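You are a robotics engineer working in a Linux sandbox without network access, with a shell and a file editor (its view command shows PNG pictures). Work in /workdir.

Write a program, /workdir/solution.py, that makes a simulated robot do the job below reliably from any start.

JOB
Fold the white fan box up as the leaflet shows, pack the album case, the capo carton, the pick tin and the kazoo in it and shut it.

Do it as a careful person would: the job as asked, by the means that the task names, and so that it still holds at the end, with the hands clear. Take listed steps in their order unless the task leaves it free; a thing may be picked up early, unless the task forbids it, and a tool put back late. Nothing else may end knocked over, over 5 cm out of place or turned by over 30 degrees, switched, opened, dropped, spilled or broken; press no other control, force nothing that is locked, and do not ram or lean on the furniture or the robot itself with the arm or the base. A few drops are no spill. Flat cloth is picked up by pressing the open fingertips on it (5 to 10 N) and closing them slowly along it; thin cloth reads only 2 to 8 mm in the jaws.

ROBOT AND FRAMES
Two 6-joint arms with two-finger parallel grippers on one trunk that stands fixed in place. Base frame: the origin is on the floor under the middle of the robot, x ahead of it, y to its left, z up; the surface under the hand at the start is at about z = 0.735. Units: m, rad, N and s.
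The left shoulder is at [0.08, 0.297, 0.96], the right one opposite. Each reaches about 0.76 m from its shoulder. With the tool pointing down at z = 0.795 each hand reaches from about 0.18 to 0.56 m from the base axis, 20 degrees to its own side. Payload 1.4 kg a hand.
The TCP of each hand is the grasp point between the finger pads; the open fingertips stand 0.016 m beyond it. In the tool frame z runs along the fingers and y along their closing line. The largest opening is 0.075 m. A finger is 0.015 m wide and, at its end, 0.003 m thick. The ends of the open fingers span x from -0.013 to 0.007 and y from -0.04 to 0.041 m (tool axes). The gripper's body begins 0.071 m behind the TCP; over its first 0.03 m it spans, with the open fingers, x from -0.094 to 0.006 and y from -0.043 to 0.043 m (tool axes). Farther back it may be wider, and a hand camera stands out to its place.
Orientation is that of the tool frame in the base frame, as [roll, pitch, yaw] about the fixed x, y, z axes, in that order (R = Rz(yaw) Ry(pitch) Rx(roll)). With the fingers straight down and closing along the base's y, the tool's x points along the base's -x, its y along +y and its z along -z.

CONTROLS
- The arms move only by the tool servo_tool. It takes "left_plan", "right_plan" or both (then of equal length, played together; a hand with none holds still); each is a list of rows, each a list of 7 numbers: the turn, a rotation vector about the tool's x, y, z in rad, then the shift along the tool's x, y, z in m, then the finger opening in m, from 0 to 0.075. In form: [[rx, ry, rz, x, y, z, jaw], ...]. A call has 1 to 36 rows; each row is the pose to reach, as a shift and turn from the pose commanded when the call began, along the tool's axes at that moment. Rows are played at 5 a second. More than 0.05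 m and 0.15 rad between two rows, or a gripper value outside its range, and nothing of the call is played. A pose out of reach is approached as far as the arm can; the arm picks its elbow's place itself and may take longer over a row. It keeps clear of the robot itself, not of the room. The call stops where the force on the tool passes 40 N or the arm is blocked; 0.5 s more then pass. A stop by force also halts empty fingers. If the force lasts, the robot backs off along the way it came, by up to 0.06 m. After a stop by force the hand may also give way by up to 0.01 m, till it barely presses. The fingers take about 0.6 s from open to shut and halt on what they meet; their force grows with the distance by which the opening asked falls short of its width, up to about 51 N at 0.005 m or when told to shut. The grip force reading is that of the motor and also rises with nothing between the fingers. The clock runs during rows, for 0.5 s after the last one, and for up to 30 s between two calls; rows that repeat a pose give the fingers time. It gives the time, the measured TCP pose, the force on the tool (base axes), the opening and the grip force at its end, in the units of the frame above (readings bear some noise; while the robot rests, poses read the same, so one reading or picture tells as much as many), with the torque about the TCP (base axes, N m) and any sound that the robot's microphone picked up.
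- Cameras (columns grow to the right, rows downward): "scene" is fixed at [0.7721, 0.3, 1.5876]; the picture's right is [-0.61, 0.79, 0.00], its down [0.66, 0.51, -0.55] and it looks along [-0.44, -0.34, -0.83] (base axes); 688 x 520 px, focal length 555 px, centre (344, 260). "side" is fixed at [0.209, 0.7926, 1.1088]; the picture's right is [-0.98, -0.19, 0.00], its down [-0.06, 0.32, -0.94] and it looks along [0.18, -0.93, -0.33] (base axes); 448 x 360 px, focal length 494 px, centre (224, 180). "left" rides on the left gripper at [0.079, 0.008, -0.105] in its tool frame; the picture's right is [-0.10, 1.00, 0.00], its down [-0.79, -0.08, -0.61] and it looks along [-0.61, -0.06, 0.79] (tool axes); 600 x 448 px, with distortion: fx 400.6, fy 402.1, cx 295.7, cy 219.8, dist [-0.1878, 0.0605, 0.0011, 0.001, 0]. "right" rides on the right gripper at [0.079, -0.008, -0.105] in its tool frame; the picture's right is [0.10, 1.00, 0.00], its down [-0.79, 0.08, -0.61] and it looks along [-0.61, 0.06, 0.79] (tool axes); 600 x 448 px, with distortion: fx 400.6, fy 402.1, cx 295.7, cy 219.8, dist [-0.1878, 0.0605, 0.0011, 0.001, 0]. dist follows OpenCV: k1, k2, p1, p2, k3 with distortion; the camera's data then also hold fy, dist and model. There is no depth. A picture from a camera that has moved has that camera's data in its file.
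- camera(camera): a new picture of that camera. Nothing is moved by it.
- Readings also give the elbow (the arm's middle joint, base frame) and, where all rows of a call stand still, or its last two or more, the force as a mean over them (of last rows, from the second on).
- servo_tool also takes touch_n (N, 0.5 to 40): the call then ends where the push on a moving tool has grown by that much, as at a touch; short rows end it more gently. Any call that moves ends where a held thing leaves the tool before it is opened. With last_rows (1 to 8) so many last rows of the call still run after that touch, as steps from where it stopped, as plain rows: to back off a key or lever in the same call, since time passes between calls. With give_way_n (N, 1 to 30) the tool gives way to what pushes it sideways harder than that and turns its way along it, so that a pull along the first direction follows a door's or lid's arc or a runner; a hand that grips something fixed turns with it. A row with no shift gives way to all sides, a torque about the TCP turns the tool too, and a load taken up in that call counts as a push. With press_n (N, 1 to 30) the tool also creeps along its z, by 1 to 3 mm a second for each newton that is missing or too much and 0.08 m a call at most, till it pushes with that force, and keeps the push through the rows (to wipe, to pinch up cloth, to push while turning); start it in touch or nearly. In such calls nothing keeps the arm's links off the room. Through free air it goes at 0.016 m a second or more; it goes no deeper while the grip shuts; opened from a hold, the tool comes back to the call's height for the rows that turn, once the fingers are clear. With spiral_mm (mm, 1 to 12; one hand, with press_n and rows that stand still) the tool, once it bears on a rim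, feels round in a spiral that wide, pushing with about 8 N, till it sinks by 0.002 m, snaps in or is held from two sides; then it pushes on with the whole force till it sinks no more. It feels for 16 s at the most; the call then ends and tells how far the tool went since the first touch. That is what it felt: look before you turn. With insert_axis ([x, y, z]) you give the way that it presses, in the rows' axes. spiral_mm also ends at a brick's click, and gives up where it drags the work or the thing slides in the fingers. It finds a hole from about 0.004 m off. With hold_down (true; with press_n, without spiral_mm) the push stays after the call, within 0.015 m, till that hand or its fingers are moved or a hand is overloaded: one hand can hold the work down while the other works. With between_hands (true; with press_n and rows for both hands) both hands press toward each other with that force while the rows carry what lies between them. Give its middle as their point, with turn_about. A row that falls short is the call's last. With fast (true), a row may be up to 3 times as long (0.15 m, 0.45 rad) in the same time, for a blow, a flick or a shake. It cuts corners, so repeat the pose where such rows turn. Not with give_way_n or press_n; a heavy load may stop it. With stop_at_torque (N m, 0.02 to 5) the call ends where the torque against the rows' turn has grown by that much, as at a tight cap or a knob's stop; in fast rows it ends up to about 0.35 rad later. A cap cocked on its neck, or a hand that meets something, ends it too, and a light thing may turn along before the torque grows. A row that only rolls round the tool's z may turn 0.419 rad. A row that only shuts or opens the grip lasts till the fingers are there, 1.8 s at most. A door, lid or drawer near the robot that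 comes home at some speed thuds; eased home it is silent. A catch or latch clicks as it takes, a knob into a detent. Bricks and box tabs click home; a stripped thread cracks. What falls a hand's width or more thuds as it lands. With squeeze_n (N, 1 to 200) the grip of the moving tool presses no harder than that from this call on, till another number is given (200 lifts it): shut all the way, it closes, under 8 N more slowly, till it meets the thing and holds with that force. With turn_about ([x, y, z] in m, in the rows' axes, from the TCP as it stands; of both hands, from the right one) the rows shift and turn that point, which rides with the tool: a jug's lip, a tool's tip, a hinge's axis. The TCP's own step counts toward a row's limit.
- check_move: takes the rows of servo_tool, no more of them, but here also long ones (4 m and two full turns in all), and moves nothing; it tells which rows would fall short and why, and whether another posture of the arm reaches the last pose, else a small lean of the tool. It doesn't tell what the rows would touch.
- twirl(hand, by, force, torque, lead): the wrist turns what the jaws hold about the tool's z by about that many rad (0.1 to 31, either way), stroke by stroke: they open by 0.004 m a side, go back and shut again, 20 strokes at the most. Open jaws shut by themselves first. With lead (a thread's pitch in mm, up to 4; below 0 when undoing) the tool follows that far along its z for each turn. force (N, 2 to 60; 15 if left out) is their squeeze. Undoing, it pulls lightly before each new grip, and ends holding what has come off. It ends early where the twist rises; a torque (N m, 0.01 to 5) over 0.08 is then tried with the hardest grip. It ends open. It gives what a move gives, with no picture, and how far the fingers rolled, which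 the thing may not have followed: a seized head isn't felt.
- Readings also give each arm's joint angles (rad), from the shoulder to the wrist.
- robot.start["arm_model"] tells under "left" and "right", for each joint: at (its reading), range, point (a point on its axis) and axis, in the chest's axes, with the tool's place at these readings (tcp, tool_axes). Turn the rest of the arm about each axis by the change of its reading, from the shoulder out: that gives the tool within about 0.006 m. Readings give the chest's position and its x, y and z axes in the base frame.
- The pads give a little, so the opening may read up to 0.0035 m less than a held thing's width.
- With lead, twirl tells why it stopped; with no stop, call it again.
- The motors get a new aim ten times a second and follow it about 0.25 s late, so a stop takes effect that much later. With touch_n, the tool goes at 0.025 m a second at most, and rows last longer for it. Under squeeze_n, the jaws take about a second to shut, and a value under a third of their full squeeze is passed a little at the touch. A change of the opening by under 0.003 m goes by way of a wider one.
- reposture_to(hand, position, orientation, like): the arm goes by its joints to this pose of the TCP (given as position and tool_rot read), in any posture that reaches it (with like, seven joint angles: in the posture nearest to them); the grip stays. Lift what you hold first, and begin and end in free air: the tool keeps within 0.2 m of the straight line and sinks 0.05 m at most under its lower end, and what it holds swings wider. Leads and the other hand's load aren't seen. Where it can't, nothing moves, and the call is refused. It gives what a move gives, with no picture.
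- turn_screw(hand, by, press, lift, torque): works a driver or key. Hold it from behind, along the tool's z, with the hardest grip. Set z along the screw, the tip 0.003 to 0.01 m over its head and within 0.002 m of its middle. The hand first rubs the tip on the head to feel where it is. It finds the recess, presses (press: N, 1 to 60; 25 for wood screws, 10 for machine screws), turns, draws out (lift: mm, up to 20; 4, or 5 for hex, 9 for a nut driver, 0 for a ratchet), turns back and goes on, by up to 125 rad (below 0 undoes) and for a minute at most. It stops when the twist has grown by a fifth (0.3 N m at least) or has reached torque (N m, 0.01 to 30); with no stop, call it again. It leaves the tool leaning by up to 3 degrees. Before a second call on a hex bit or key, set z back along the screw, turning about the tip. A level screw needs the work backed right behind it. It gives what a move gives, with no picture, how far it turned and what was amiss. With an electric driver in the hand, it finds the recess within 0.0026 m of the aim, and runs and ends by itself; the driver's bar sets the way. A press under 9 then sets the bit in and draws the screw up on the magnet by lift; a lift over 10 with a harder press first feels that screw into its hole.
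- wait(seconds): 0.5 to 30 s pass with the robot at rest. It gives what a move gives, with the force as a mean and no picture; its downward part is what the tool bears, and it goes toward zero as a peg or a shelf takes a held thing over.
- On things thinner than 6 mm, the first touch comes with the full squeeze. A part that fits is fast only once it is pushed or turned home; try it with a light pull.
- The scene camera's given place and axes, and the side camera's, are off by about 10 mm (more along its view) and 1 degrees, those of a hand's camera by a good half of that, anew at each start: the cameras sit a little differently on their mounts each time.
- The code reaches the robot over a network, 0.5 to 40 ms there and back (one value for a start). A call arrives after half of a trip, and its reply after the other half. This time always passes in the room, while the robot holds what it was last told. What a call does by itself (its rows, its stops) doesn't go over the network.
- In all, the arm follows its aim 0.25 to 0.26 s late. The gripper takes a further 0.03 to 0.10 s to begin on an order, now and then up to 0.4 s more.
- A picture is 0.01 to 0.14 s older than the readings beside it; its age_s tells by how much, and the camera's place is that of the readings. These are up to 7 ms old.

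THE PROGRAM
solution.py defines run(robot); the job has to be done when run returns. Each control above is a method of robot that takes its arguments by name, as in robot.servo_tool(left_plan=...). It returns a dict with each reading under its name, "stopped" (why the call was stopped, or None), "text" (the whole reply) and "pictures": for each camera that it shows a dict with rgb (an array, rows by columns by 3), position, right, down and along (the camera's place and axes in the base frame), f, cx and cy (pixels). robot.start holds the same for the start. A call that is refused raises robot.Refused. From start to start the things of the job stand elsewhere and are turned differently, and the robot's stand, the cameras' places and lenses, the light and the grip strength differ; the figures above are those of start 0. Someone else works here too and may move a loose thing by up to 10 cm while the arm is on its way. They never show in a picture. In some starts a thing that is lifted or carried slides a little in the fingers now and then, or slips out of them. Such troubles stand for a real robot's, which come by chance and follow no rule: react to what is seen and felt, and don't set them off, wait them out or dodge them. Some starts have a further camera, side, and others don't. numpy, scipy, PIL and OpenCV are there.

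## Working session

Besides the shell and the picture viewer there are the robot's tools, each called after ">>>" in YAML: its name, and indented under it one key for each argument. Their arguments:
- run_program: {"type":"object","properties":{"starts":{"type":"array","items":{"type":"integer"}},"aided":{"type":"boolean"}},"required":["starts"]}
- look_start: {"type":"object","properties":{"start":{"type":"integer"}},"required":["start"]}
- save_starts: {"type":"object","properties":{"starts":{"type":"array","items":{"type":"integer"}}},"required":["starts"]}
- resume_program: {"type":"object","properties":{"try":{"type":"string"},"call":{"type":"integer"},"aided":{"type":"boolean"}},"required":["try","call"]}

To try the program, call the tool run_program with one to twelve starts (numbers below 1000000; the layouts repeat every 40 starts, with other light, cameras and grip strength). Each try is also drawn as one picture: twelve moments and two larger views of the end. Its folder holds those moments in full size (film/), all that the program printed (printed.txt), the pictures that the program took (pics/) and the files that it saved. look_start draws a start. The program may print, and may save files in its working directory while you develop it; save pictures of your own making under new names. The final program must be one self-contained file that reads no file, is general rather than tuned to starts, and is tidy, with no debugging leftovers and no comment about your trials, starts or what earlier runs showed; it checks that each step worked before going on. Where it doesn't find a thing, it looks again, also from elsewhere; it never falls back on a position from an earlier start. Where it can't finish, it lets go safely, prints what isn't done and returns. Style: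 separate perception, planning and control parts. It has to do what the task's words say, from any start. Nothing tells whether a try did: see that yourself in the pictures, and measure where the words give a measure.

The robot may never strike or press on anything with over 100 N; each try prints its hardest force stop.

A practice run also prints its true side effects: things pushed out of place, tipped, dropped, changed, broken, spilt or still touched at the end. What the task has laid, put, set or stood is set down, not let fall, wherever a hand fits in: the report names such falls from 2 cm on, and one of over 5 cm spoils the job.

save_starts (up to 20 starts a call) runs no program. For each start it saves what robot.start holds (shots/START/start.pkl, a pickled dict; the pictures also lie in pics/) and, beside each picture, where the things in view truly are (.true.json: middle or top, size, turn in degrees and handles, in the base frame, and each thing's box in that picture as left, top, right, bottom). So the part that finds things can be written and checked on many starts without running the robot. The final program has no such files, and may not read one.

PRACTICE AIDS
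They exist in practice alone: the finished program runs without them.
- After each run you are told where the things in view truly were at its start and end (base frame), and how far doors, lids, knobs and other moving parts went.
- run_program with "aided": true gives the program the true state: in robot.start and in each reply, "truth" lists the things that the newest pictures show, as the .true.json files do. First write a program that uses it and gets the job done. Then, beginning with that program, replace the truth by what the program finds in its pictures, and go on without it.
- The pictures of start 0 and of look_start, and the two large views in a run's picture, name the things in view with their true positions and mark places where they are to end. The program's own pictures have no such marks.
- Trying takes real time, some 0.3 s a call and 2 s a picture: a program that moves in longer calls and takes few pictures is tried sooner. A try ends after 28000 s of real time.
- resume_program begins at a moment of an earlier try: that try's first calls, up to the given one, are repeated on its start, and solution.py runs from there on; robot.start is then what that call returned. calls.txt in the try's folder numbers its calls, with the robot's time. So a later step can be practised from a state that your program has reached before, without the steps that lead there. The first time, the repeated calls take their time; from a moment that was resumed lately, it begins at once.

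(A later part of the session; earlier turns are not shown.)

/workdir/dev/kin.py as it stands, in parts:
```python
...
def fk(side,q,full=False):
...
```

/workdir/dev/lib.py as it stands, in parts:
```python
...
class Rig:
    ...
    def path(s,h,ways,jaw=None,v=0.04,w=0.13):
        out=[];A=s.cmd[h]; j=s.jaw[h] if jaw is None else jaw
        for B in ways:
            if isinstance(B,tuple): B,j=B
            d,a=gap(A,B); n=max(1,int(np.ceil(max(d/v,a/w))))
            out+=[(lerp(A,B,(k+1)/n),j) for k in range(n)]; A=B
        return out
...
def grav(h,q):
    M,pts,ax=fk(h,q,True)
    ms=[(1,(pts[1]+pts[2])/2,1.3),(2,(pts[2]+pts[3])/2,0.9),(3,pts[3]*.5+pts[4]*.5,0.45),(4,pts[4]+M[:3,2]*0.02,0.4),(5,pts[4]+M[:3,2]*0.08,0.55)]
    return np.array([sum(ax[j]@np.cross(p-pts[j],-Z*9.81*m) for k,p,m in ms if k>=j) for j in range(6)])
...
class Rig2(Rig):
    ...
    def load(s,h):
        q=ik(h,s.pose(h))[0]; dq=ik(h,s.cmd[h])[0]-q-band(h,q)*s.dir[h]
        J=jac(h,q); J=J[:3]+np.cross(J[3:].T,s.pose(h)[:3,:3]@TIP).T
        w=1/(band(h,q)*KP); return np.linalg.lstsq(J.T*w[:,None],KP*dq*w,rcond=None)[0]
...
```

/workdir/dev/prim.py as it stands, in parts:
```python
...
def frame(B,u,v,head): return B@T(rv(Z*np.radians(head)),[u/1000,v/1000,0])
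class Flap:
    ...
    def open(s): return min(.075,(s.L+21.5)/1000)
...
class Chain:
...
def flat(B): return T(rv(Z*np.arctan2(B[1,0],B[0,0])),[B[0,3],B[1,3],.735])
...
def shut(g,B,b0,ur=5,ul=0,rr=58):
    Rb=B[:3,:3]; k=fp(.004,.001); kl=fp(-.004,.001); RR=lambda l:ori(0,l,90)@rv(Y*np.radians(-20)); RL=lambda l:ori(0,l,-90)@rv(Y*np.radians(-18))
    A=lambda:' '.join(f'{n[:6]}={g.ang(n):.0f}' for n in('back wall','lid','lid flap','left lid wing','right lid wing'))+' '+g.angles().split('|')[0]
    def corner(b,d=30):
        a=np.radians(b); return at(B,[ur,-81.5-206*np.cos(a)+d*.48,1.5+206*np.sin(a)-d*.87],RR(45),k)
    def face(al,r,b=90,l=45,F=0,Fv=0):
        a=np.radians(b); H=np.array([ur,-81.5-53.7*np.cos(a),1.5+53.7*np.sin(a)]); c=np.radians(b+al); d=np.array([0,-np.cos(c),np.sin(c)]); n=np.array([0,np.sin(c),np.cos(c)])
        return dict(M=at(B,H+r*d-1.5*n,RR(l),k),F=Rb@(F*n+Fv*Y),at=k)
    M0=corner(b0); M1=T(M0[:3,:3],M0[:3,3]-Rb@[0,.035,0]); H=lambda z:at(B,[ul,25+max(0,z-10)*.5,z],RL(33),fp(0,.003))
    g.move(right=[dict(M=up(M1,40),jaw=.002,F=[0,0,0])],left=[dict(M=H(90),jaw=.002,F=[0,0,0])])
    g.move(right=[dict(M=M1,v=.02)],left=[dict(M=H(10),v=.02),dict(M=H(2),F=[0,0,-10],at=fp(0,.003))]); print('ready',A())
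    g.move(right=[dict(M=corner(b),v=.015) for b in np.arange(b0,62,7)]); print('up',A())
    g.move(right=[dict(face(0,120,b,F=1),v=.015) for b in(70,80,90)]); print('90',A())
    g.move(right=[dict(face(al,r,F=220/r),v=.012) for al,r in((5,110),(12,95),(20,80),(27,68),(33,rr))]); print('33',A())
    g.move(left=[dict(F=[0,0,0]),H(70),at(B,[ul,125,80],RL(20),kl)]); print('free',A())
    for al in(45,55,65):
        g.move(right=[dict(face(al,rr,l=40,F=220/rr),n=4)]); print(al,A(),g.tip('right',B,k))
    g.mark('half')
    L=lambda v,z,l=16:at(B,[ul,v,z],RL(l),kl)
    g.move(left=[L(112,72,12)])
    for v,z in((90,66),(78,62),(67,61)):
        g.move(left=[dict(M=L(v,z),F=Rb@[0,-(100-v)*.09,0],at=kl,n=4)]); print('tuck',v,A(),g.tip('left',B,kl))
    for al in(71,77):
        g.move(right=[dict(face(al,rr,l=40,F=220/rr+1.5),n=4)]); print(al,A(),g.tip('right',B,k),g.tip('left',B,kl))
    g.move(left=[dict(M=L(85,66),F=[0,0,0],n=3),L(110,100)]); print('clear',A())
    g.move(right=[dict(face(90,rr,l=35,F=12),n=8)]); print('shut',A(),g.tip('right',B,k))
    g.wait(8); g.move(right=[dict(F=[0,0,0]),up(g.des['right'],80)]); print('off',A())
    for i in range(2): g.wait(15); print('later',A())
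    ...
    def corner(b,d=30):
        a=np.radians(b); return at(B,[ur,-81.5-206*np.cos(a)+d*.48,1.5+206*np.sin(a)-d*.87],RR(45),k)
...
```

View /workdir/dev/v/a.png

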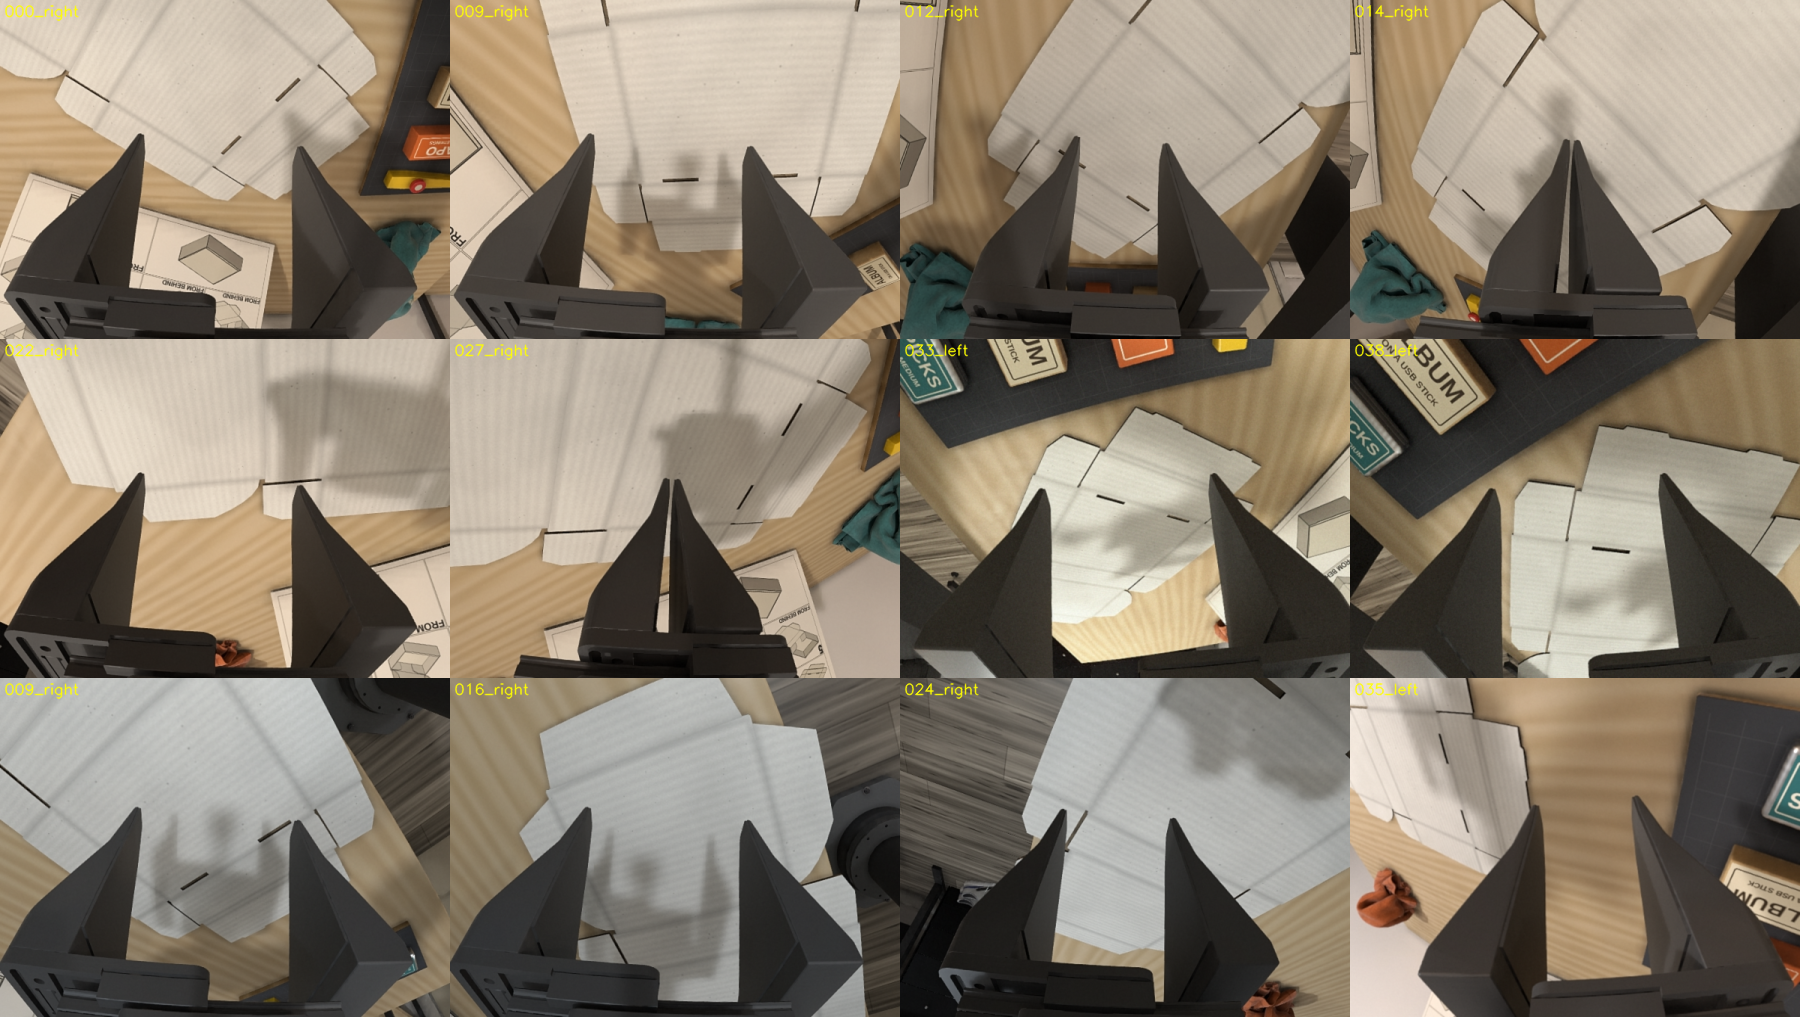

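```bash
mkdir -p /workdir/src; cd /workdir/src
cat > a_geometry.py <<'E'
"""Folds the white fan box, packs the four goods into it and shuts it.

Lengths are in mm, forces in N, joint angles in rad and all other angles in degrees.
The box frame has its origin on the table under the middle of the box's base, u (x) toward the far side wall,
v (y) toward the front wall and z up.

Parts: geometry, models (arm, box, goods), perception, planning, control, skills and the job itself.
"""
import itertools
from dataclasses import dataclass, field, replace

import cv2
import numpy as np
from scipy.ndimage import gaussian_filter1d, maximum_filter1d
from scipy.spatial.transform import Rotation

# ======================================================================================================================
# Geometry
# ======================================================================================================================

X, Y, Z = np.eye(3)
TABLE_Z = 735.0


class Unfinished(Exception):
    """A step of the job could not be done."""


def sin(degrees):
    return np.sin(np.radians(degrees))


def cos(degrees):
    return np.cos(np.radians(degrees))


def angle_of(x, y):
    return np.degrees(np.arctan2(y, x))


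def wrap(degrees, period=360):
    return (degrees + period / 2) % period - period / 2


def length(vector):
    return float(np.linalg.norm(vector))


def unit(vector):
    return np.asarray(vector, float) / max(length(vector), 1e-9)


def cross(a, b):
    return np.array([a[1] * b[2] - a[2] * b[1], a[2] * b[0] - a[0] * b[2], a[0] * b[1] - a[1] * b[0]])


def rotation(vector):
    """The matrix of a rotation vector in rad."""
    x, y, z = vector
    size = (x * x + y * y + z * z) ** 0.5
    skew = np.array([[0.0, -z, y], [z, 0.0, -x], [-y, x, 0.0]])
    if size < 1e-9:
        return np.eye(3) + skew
    return np.eye(3) + np.sin(size) / size * skew + (1 - np.cos(size)) / size ** 2 * skew @ skew


def rotation_vector(matrix):
    return Rotation.from_matrix(matrix).as_rotvec()


def turn(axis, degrees):
    return rotation(np.radians(degrees) * np.asarray(axis, float))


def pose(matrix=np.eye(3), position=(0, 0, 0)):
    result = np.eye(4)
    result[:3, :3], result[:3, 3] = matrix, position
    return result


def inverse(frame):
    return pose(frame[:3, :3].T, -frame[:3, :3].T @ frame[:3, 3])


def apply(frame, points):
    return np.asarray(points, float) @ frame[:3, :3].T + frame[:3, 3]


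def shifted(frame, shift):
    """The frame moved along the base axes."""
    return pose(frame[:3, :3], frame[:3, 3] + shift)


def hinged(point, axis, degrees):
    """The motion about an axis through a point."""
    matrix = turn(axis, degrees)
    return pose(matrix, point - matrix @ point)


def on_table(x, y, yaw):
    return pose(turn(Z, yaw), (x, y, TABLE_Z))


def place_of(frame):
    """x, y and yaw of a frame."""
    return np.array([frame[0, 3], frame[1, 3], angle_of(frame[0, 0], frame[1, 0])])


def between(first, second, share):
    step = rotation_vector(first[:3, :3].T @ second[:3, :3])
    return pose(first[:3, :3] @ rotation(share * step), first[:3, 3] + share * (second[:3, 3] - first[:3, 3]))


def separation(first, second):
    """Distance and angle between two poses."""
    trace = np.trace(first[:3, :3].T @ second[:3, :3])
    return length(second[:3, 3] - first[:3, 3]), np.degrees(np.arccos(np.clip((trace - 1) / 2, -1, 1)))


def corners(low, high):
    return np.array(list(itertools.product(*zip(low, high))), float)


def block_distance(points, low, high):
    """Signed distance of points from a block along the axes."""
    outside = np.maximum(np.asarray(low) - points, points - np.asarray(high))
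    return np.linalg.norm(np.maximum(outside, 0), axis=-1) + np.minimum(outside.max(-1), 0)


def block_hides(eye, points, low, high):
    """Which sight lines from the eye to the points pass through a block along the axes."""
    rays = np.where(np.abs(points - eye) < 1e-6, 1e-6, points - eye)
    first, second = (np.asarray(low) - eye) / rays, (np.asarray(high) - eye) / rays
    enter, leave = np.minimum(first, second).max(1), np.maximum(first, second).min(1)
    return (enter < leave) & (enter < 1) & (leave > 0)
E
cat > b_arm.py <<'E'
from a_geometry import *
# ======================================================================================================================
# Model of the arms
# ======================================================================================================================

HANDS = ("left", "right")
SIDE = {"left": 1.0, "right": -1.0}
OTHER = {"left": "right", "right": "left"}
ARM_BASE = {hand: np.array([60.0, 300.0 * SIDE[hand], 960.0]) for hand in HANDS}
SHOULDER, UPPER_ARM, FOREARM, FOREARM_OFFSET, WRIST = 20.0, 264.0, 245.0, 60.0, 73.7
TOOL_OFFSET = np.array([44.0, 0.0, 166.8])
JOINT_LOW = np.array([-2.583, -1.536, 0.035, -1.536, 0.035, -2.059])
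JOINT_HIGH = np.array([3.019, 2.059, 3.054, 1.536, 3.107, 2.059])
WIDEST = 75.0
TIP_Z = 16.0

JOINT_STIFFNESS = np.array([80.0, 80.0, 80.0, 12.0, 12.0, 10.0]) * 1000      # N mm a rad, motor side
JOINT_FLEX = np.radians([0.02, 0.02, 0.14, 0.14, 0.14, 0.14]) / 1000         # rad a N mm, unseen by the readings

# Blocks that hold the arm's bodies: link, lower corner, upper corner.
ARM_BLOCKS = (
    ("tool", (-94, -50, -100), (6, 50, -71)), ("tool", (-78, -34, -145), (-10, 34, -100)),
    ("tool", (70, -22, -130), (100, 22, -100)), ("roll", (-30, -30, -30), (30, 30, 30)),
    ("wrist", (-75, -30, 40), (-30, 30, 105)), ("wrist", (-30, -35, -30), (30, 35, 40)),
    ("forearm", (-90, -33, 0), (-30, 33, 245)), ("upper arm", (-35, -40, -30), (35, 40, 300)))
MOUNTING_PLATE = ((-120, -420, 793), (178, 420, 857))


class Posture:
    """An arm at given joint angles: the tool's pose, the joints' places and their axes."""

    def __init__(self, hand, joints):
        self.hand, self.joints = hand, joints
        side = SIDE[hand]
        outward = np.array([np.cos(joints[0]), -side * np.sin(joints[0]), 0.0])
        across = cross(Z, outward)
        self.across = across
        self.pitches = np.cumsum(joints[1:4])
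        self.along = [np.sin(pitch) * outward + np.cos(pitch) * Z for pitch in self.pitches]
        shoulder = ARM_BASE[hand] + SHOULDER * outward
        elbow = shoulder + UPPER_ARM * self.along[0]
        wrist = elbow + FOREARM * self.along[1] - FOREARM_OFFSET * cross(across, self.along[1])
        centre = wrist + WRIST * self.along[2]
        swing_axis = -side * cross(across, self.along[2])
        self.unrolled = rotation(swing_axis * (joints[4] - np.pi / 2)) @ self.link_axes(2)
        axes = self.unrolled @ rotation(-side * joints[5] * Z)
        self.tool = pose(axes, centre + axes @ TOOL_OFFSET)
        self.places = np.array([ARM_BASE[hand], shoulder, elbow, wrist, centre, centre])
        self.axes = np.array([-side * Z, across, across, across, swing_axis, -side * axes[:, 2]])

    def link_axes(self, link):
        return np.column_stack([cross(self.across, self.along[link]), self.across, self.along[link]])

    def links(self):
        return {"tool": self.tool, "roll": pose(self.unrolled, self.places[4]),
                "wrist": pose(self.link_axes(2), self.places[3]), "forearm": pose(self.link_axes(1), self.places[2]),
                "upper arm": pose(self.link_axes(0), self.places[1])}

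    def jacobian(self):
        """Speed and spin of the TCP for each joint."""
        return np.vstack([np.cross(self.axes, self.tool[:3, 3] - self.places).T, self.axes.T])

    def weight_torques(self):
        """The torque of the arm's own weight on each joint, in N m."""
        places, forward = self.places, self.tool[:3, 2]
        centres = np.array([(places[1] + places[2]) / 2, (places[2] + places[3]) / 2, (places[3] + places[4]) / 2,
                            places[4] + 20 * forward, places[4] + 80 * forward])
        borne = np.triu(np.ones((6, 6)))[:, 1:] * [1.3, 0.9, 0.45, 0.4, 0.55]
        levers = borne @ centres - borne.sum(1)[:, None] * places
        return 9.81e-3 * (self.axes[:, 1] * levers[:, 0] - self.axes[:, 0] * levers[:, 1])

    def friction_band(self):
        """How far each joint stays behind its command."""
        return np.radians([0.26, 0.17 + 0.08 * abs(self.weight_torques()[1]), 0.55, 0.35, 0.42, 0.46])


def joints_for(hand, tool):
    """Joint angles for a tool pose, and their margin to the limits in rad (below zero: out of reach)."""
    side, axes = SIDE[hand], tool[:3, :3]
    centre = tool[:3, 3] - axes @ TOOL_OFFSET - ARM_BASE[hand]
    heading = np.arctan2(centre[1], centre[0])
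    outward = np.array([np.cos(heading), np.sin(heading), 0.0])
    across, forward = cross(Z, outward), axes[:, 2]
    pitch = np.arctan2(forward @ outward, forward[2]) % (2 * np.pi)
    along = np.sin(pitch) * outward + np.cos(pitch) * Z
    swing = side * np.arcsin(np.clip(forward @ across, -1, 1))
    normal = cross(across, along)
    unrolled = rotation(-side * swing * normal) @ np.column_stack([normal, across, along])
    roll = -side * np.arctan2(axes[:, 0] @ unrolled[:, 1], axes[:, 0] @ unrolled[:, 0])
    wrist = centre - WRIST * along - SHOULDER * outward
    span, forearm = np.hypot(wrist @ outward, wrist[2]), np.hypot(FOREARM, FOREARM_OFFSET)
    cosine = (span ** 2 - UPPER_ARM ** 2 - forearm ** 2) / (2 * UPPER_ARM * forearm)
    bend = np.arccos(np.clip(cosine, -1, 1))
    lift = np.arctan2(wrist @ outward, wrist[2]) - np.arctan2(forearm * np.sin(bend), UPPER_ARM + forearm * np.cos(bend))
    elbow = bend + np.arctan2(FOREARM_OFFSET, FOREARM)
    joints = np.array([-side * heading, lift, elbow, pitch - lift - elbow, np.pi / 2 + swing, roll])
    return joints, min((joints - JOINT_LOW).min(), (JOINT_HIGH - joints).min(), bend - 0.25 - max(0, cosine - 1))


def finger_points(opening, sign):
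    """Corners of one finger, a blade that widens from its tip, in the tool frame."""
    return np.array([(x, sign * (opening / 2 + y), z) for z, back, thick in ((16, -5, 3), (-37, -55, 19), (-55, -85, 24))
                     for x in (7, back) for y in (0, thick)], float)
E
cat > c_box.py <<'E'
from a_geometry import *
# ======================================================================================================================
# Model of the box
# ======================================================================================================================

CARD = 2.6
SIDE_CREASE, END_CREASE, EAR_CREASE = 91.5, 81.5, 78.2
LID_CREASE, WING_CREASE, FLAP_CREASE = -135.2, 86.8, -287.8
WALL_HEIGHT = 53.4


@dataclass
class Panel:
    """One stiff part of the blank. Its outline is given as the blank lies flat."""
    name: str
    parent: str
    crease: tuple          # a point on the crease
    outward: tuple         # from the crease into the panel
    outline: list          # counter-clockwise
    creases: tuple = ()    # for each side of the outline that is a crease: its number and the panel that turns on it
    holes: list = field(default_factory=list)

    def __post_init__(self):
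        self.outline = np.array(self.outline, float)
        self.pivot = np.array([*self.crease, CARD / 2])
        self.axis = cross(np.array([*self.outward, 0.0]), Z)
        hull = cv2.convexHull(self.outline.astype(np.float32))[:, 0].astype(float)
        sides = np.roll(hull, -1, 0) - hull
        self.normals = np.column_stack([sides[:, 1], -sides[:, 0]]) / np.linalg.norm(sides, axis=1)[:, None]
        self.limits = (self.normals * hull).sum(1)

    def covers(self, points, margin=0.0):
        return (points[:, :2] @ self.normals.T < self.limits + margin).all(1)

    def mirrored(self, across_u, names):
        """The panel's twin on the other side of the v axis or of the u axis."""
        flip = np.array([-1, 1] if across_u else [1, -1])
        count = len(self.outline)
        return Panel(self.name.replace(*names), self.parent.replace(*names), self.crease * flip, self.outward * flip,
                     (self.outline * flip)[::-1],
                     tuple(((count - 2 - k) % count, name.replace(*names)) for k, name in self.creases))


def symmetric(half):
    """An outline from its half at u > 0."""
    return half + [(-u, v) for u, v in reversed(half)]


def make_panels():
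    """The panels, each after the one it hangs on. The base and the back wall both turn on the back crease."""
    slots = [[(a, 72.1), (a, 76.2), (b, 76.2), (b, 72.1)] for a, b in ((32.4, 68.6), (-68.6, -32.4))]
    side = Panel("far wall", "base", (SIDE_CREASE, 0), (1, 0),
                 [(SIDE_CREASE, -78), (144.9, -78), (144.9, 78), (SIDE_CREASE, 78)],
                 ((0, "far back ear"), (2, "far front ear"), (3, "far wall")))
    front_ear = Panel("far front ear", "far wall", (0, EAR_CREASE), (0, 1),
                      [(94.5, EAR_CREASE), (143, EAR_CREASE), (142.6, 119), (133.2, 137.5), (94.5, 137.7)],
                      ((0, "far front ear"),))
    wing = Panel("far wing", "lid", (WING_CREASE, 0), (1, 0),
                 [(WING_CREASE, -280), (131.7, -263), (131.7, -190), (128.5, -186), (122, -172), (113, -157),
                  (105, -148), (94, -141), (WING_CREASE, -140)], ((8, "far wing"),))
    far_half = [side, front_ear, front_ear.mirrored(False, ("front", "back")), wing]
    middle = [
        Panel("base", "", (0, -END_CREASE), (0, 1), symmetric([(SIDE_CREASE, -END_CREASE), (SIDE_CREASE, END_CREASE)]),
              ((0, "far wall"), (1, "front wall"), (2, "near wall"), (3, "back wall")), slots),
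        Panel("front wall", "base", (0, END_CREASE), (0, 1), symmetric([(93, END_CREASE), (93, 134.5)]),
              ((1, "wall top"), (3, "front wall"))),
        Panel("wall top", "front wall", (0, 134.5), (0, 1), symmetric([(89, 134.5), (89, 141.5)]),
              ((1, "inner wall"), (3, "wall top"))),
        Panel("inner wall", "wall top", (0, 141.5), (0, 1),
              symmetric([(89, 141.5), (86, 192), (67, 192), (65, 195), (36, 195), (34, 192)]), ((11, "inner wall"),)),
        Panel("back wall", "", (0, -END_CREASE), (0, -1), symmetric([(91.5, LID_CREASE), (91.5, -END_CREASE)]),
              ((1, "back wall"), (3, "lid"))),
        Panel("lid", "back wall", (0, LID_CREASE), (0, -1), symmetric([(87.5, FLAP_CREASE), (87.5, LID_CREASE)]),
              ((0, "far wing"), (1, "lid"), (2, "near wing"), (3, "flap"))),
        Panel("flap", "lid", (0, FLAP_CREASE), (0, -1), symmetric([(71, -332), (82, FLAP_CREASE)]), ((1, "flap"),))]
    return {panel.name: panel for panel in middle + far_half + [p.mirrored(True, ("far", "near")) for p in far_half]}


PANELS = make_panels()


def panel_frames(box, folds):
    """Where each panel is, for the box frame and the fold angles by name."""
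    frames = {"": box}
    for name, panel in PANELS.items():
        frames[name] = frames[panel.parent] @ hinged(panel.pivot, panel.axis, folds.get(name, 0.0))
    del frames[""]
    return frames


def lineage(name):
    """The panels whose folding moves this one."""
    return [name] + lineage(PANELS[name].parent) if name else []


def outline_samples(outline, spacing):
    """Points along a closed outline, their outward normals and the number of the side of each."""
    points, normals, sides = [], [], []
    for number, (start, end) in enumerate(zip(outline, np.roll(outline, -1, 0))):
        count = int(length(end - start) / spacing)
        direction = unit(end - start)
        for share in (np.arange(count) + 0.5) / max(count, 1):
            points.append([*(start + share * (end - start)), 0])
            normals.append([direction[1], -direction[0], 0])
            sides.append(number)
    return np.array(points), np.array(normals), np.array(sides)
E
cd /workdir; python3 - <<'E'
import sys; sys.path[:0]=['src','dev']
from b_arm import *; from c_box import *
import lib
rng=np.random.default_rng(0)
for h in HANDS:
    q=np.array([.3,.5,1.4,1.0,1.3,.6]); P=Posture(h,q); M=lib.fk(h,q)
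    print(np.abs(P.tool[:3,:3]-M[:3,:3]).max(),P.tool[:3,3]-M[:3,3]*1000,joints_for(h,P.tool)[0]-q,P.weight_torques()-lib.grav(h,q))
for n,p in PANELS.items(): print(n,p.parent,p.crease,p.outward,cv2.contourArea(p.outline.astype(np.float32),True),[(p.outline[k].tolist(),m) for k,m in p.creases], p.covers(p.outline.mean(0)[None]))
import pickle,vis
L=[l for l in pickle.load(open('runs/059_start19/log.pkl','rb')) if l.get('cam')]
print([ (l['cam'],l['n']) for l in L])
E
```

```text
5.551115123125783e-17 [ 0. -0.  0.] [-0.  0.  0. -0.  0. -0.] [-0. -0.  0.  0. -0.  0.]
5.551115123125783e-17 [0. 0. 0.] [-0.  0.  0. -0.  0. -0.] [ 0. -0.  0.  0. -0.  0.]
base  (0, -81.5) (0, 1) 29829.0 [([91.5, -81.5], 'far wall'), ([91.5, 81.5], 'front wall'), ([-91.5, 81.5], 'near wall'), ([-91.5, -81.5], 'back wall')] [ True]
front wall base (0, 81.5) (0, 1) 9858.0 [([93.0, 134.5], 'wall top'), ([-93.0, 81.5], 'front wall')] [ True]
wall top front wall (0, 134.5) (0, 1) 1246.0 [([89.0, 141.5], 'inner wall'), ([-89.0, 134.5], 'wall top')] [ True]
inner wall wall top (0, 141.5) (0, 1) 9023.5 [([-89.0, 141.5], 'inner wall')] [ True]
back wall  (0, -81.5) (0, -1) 9827.09944152832 [([91.5, -81.5], 'back wall'), ([-91.5, -135.2], 'lid')] [ True]
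lid back wall (0, -135.2) (0, -1) 26704.99839782715 [([87.5, -287.8], 'far wing'), ([87.5, -135.2], 'lid'), ([-87.5, -135.2], 'near wing'), ([-87.5, -287.8], 'flap')] [ True]
flap lid (0, -287.8) (0, -1) 6762.601867675781 [([82.0, -287.8], 'flap')] [ True]
far wall base (91.5, 0) (1, 0) 8330.399047851562 [([91.5, -78.0], 'far back ear'), ([144.9, 78.0], 'far front ear'), ([91.5, 78.0], 'far wall')] [ True]
far front ear far wall (0, 78.2) (0, 1) 2777.4102407837054 [([94.5, 78.2], 'far front ear')] [ True]
far back ear far wall [  0.  -78.2] [ 0 -1] 2777.4102407837054 [([143.0, -78.2], 'far back ear')] [ True]
far wing lid (86.8, 0) (1, 0) 5123.649345397949 [([86.8, -140.0], 'far wing')] [ True]
near wall base [-91.5   0. ] [-1  0] 8330.399047851562 [([-144.9, -78.0], 'near back ear'), ([-91.5, 78.0], 'near front ear'), ([-91.5, -78.0], 'near wall')] [ True]
near front ear near wall [-0.  78.2] [0 1] 2777.4102407837054 [([-143.0, 78.2], 'near front ear')] [ True]
near back ear near wall [ -0.  -78.2] [ 0 -1] 2777.4102407837054 [([-94.5, -78.2], 'near back ear')] [ True]
near wing lid [-86.8   0. ] [-1  0] 5123.649345397949 [([-86.8, -280.0], 'near wing')] [ True]
[('scene', 4), ('side', 5), ('right', 7), ('right', 9), ('right', 11), ('right', 13), ('right', 15), ('right', 17), ('right', 19), ('right', 21), ('right', 23), ('right', 25), ('left', 28), ('left', 30), ('left', 32), ('left', 34), ('left', 36), ('left', 38)]
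```

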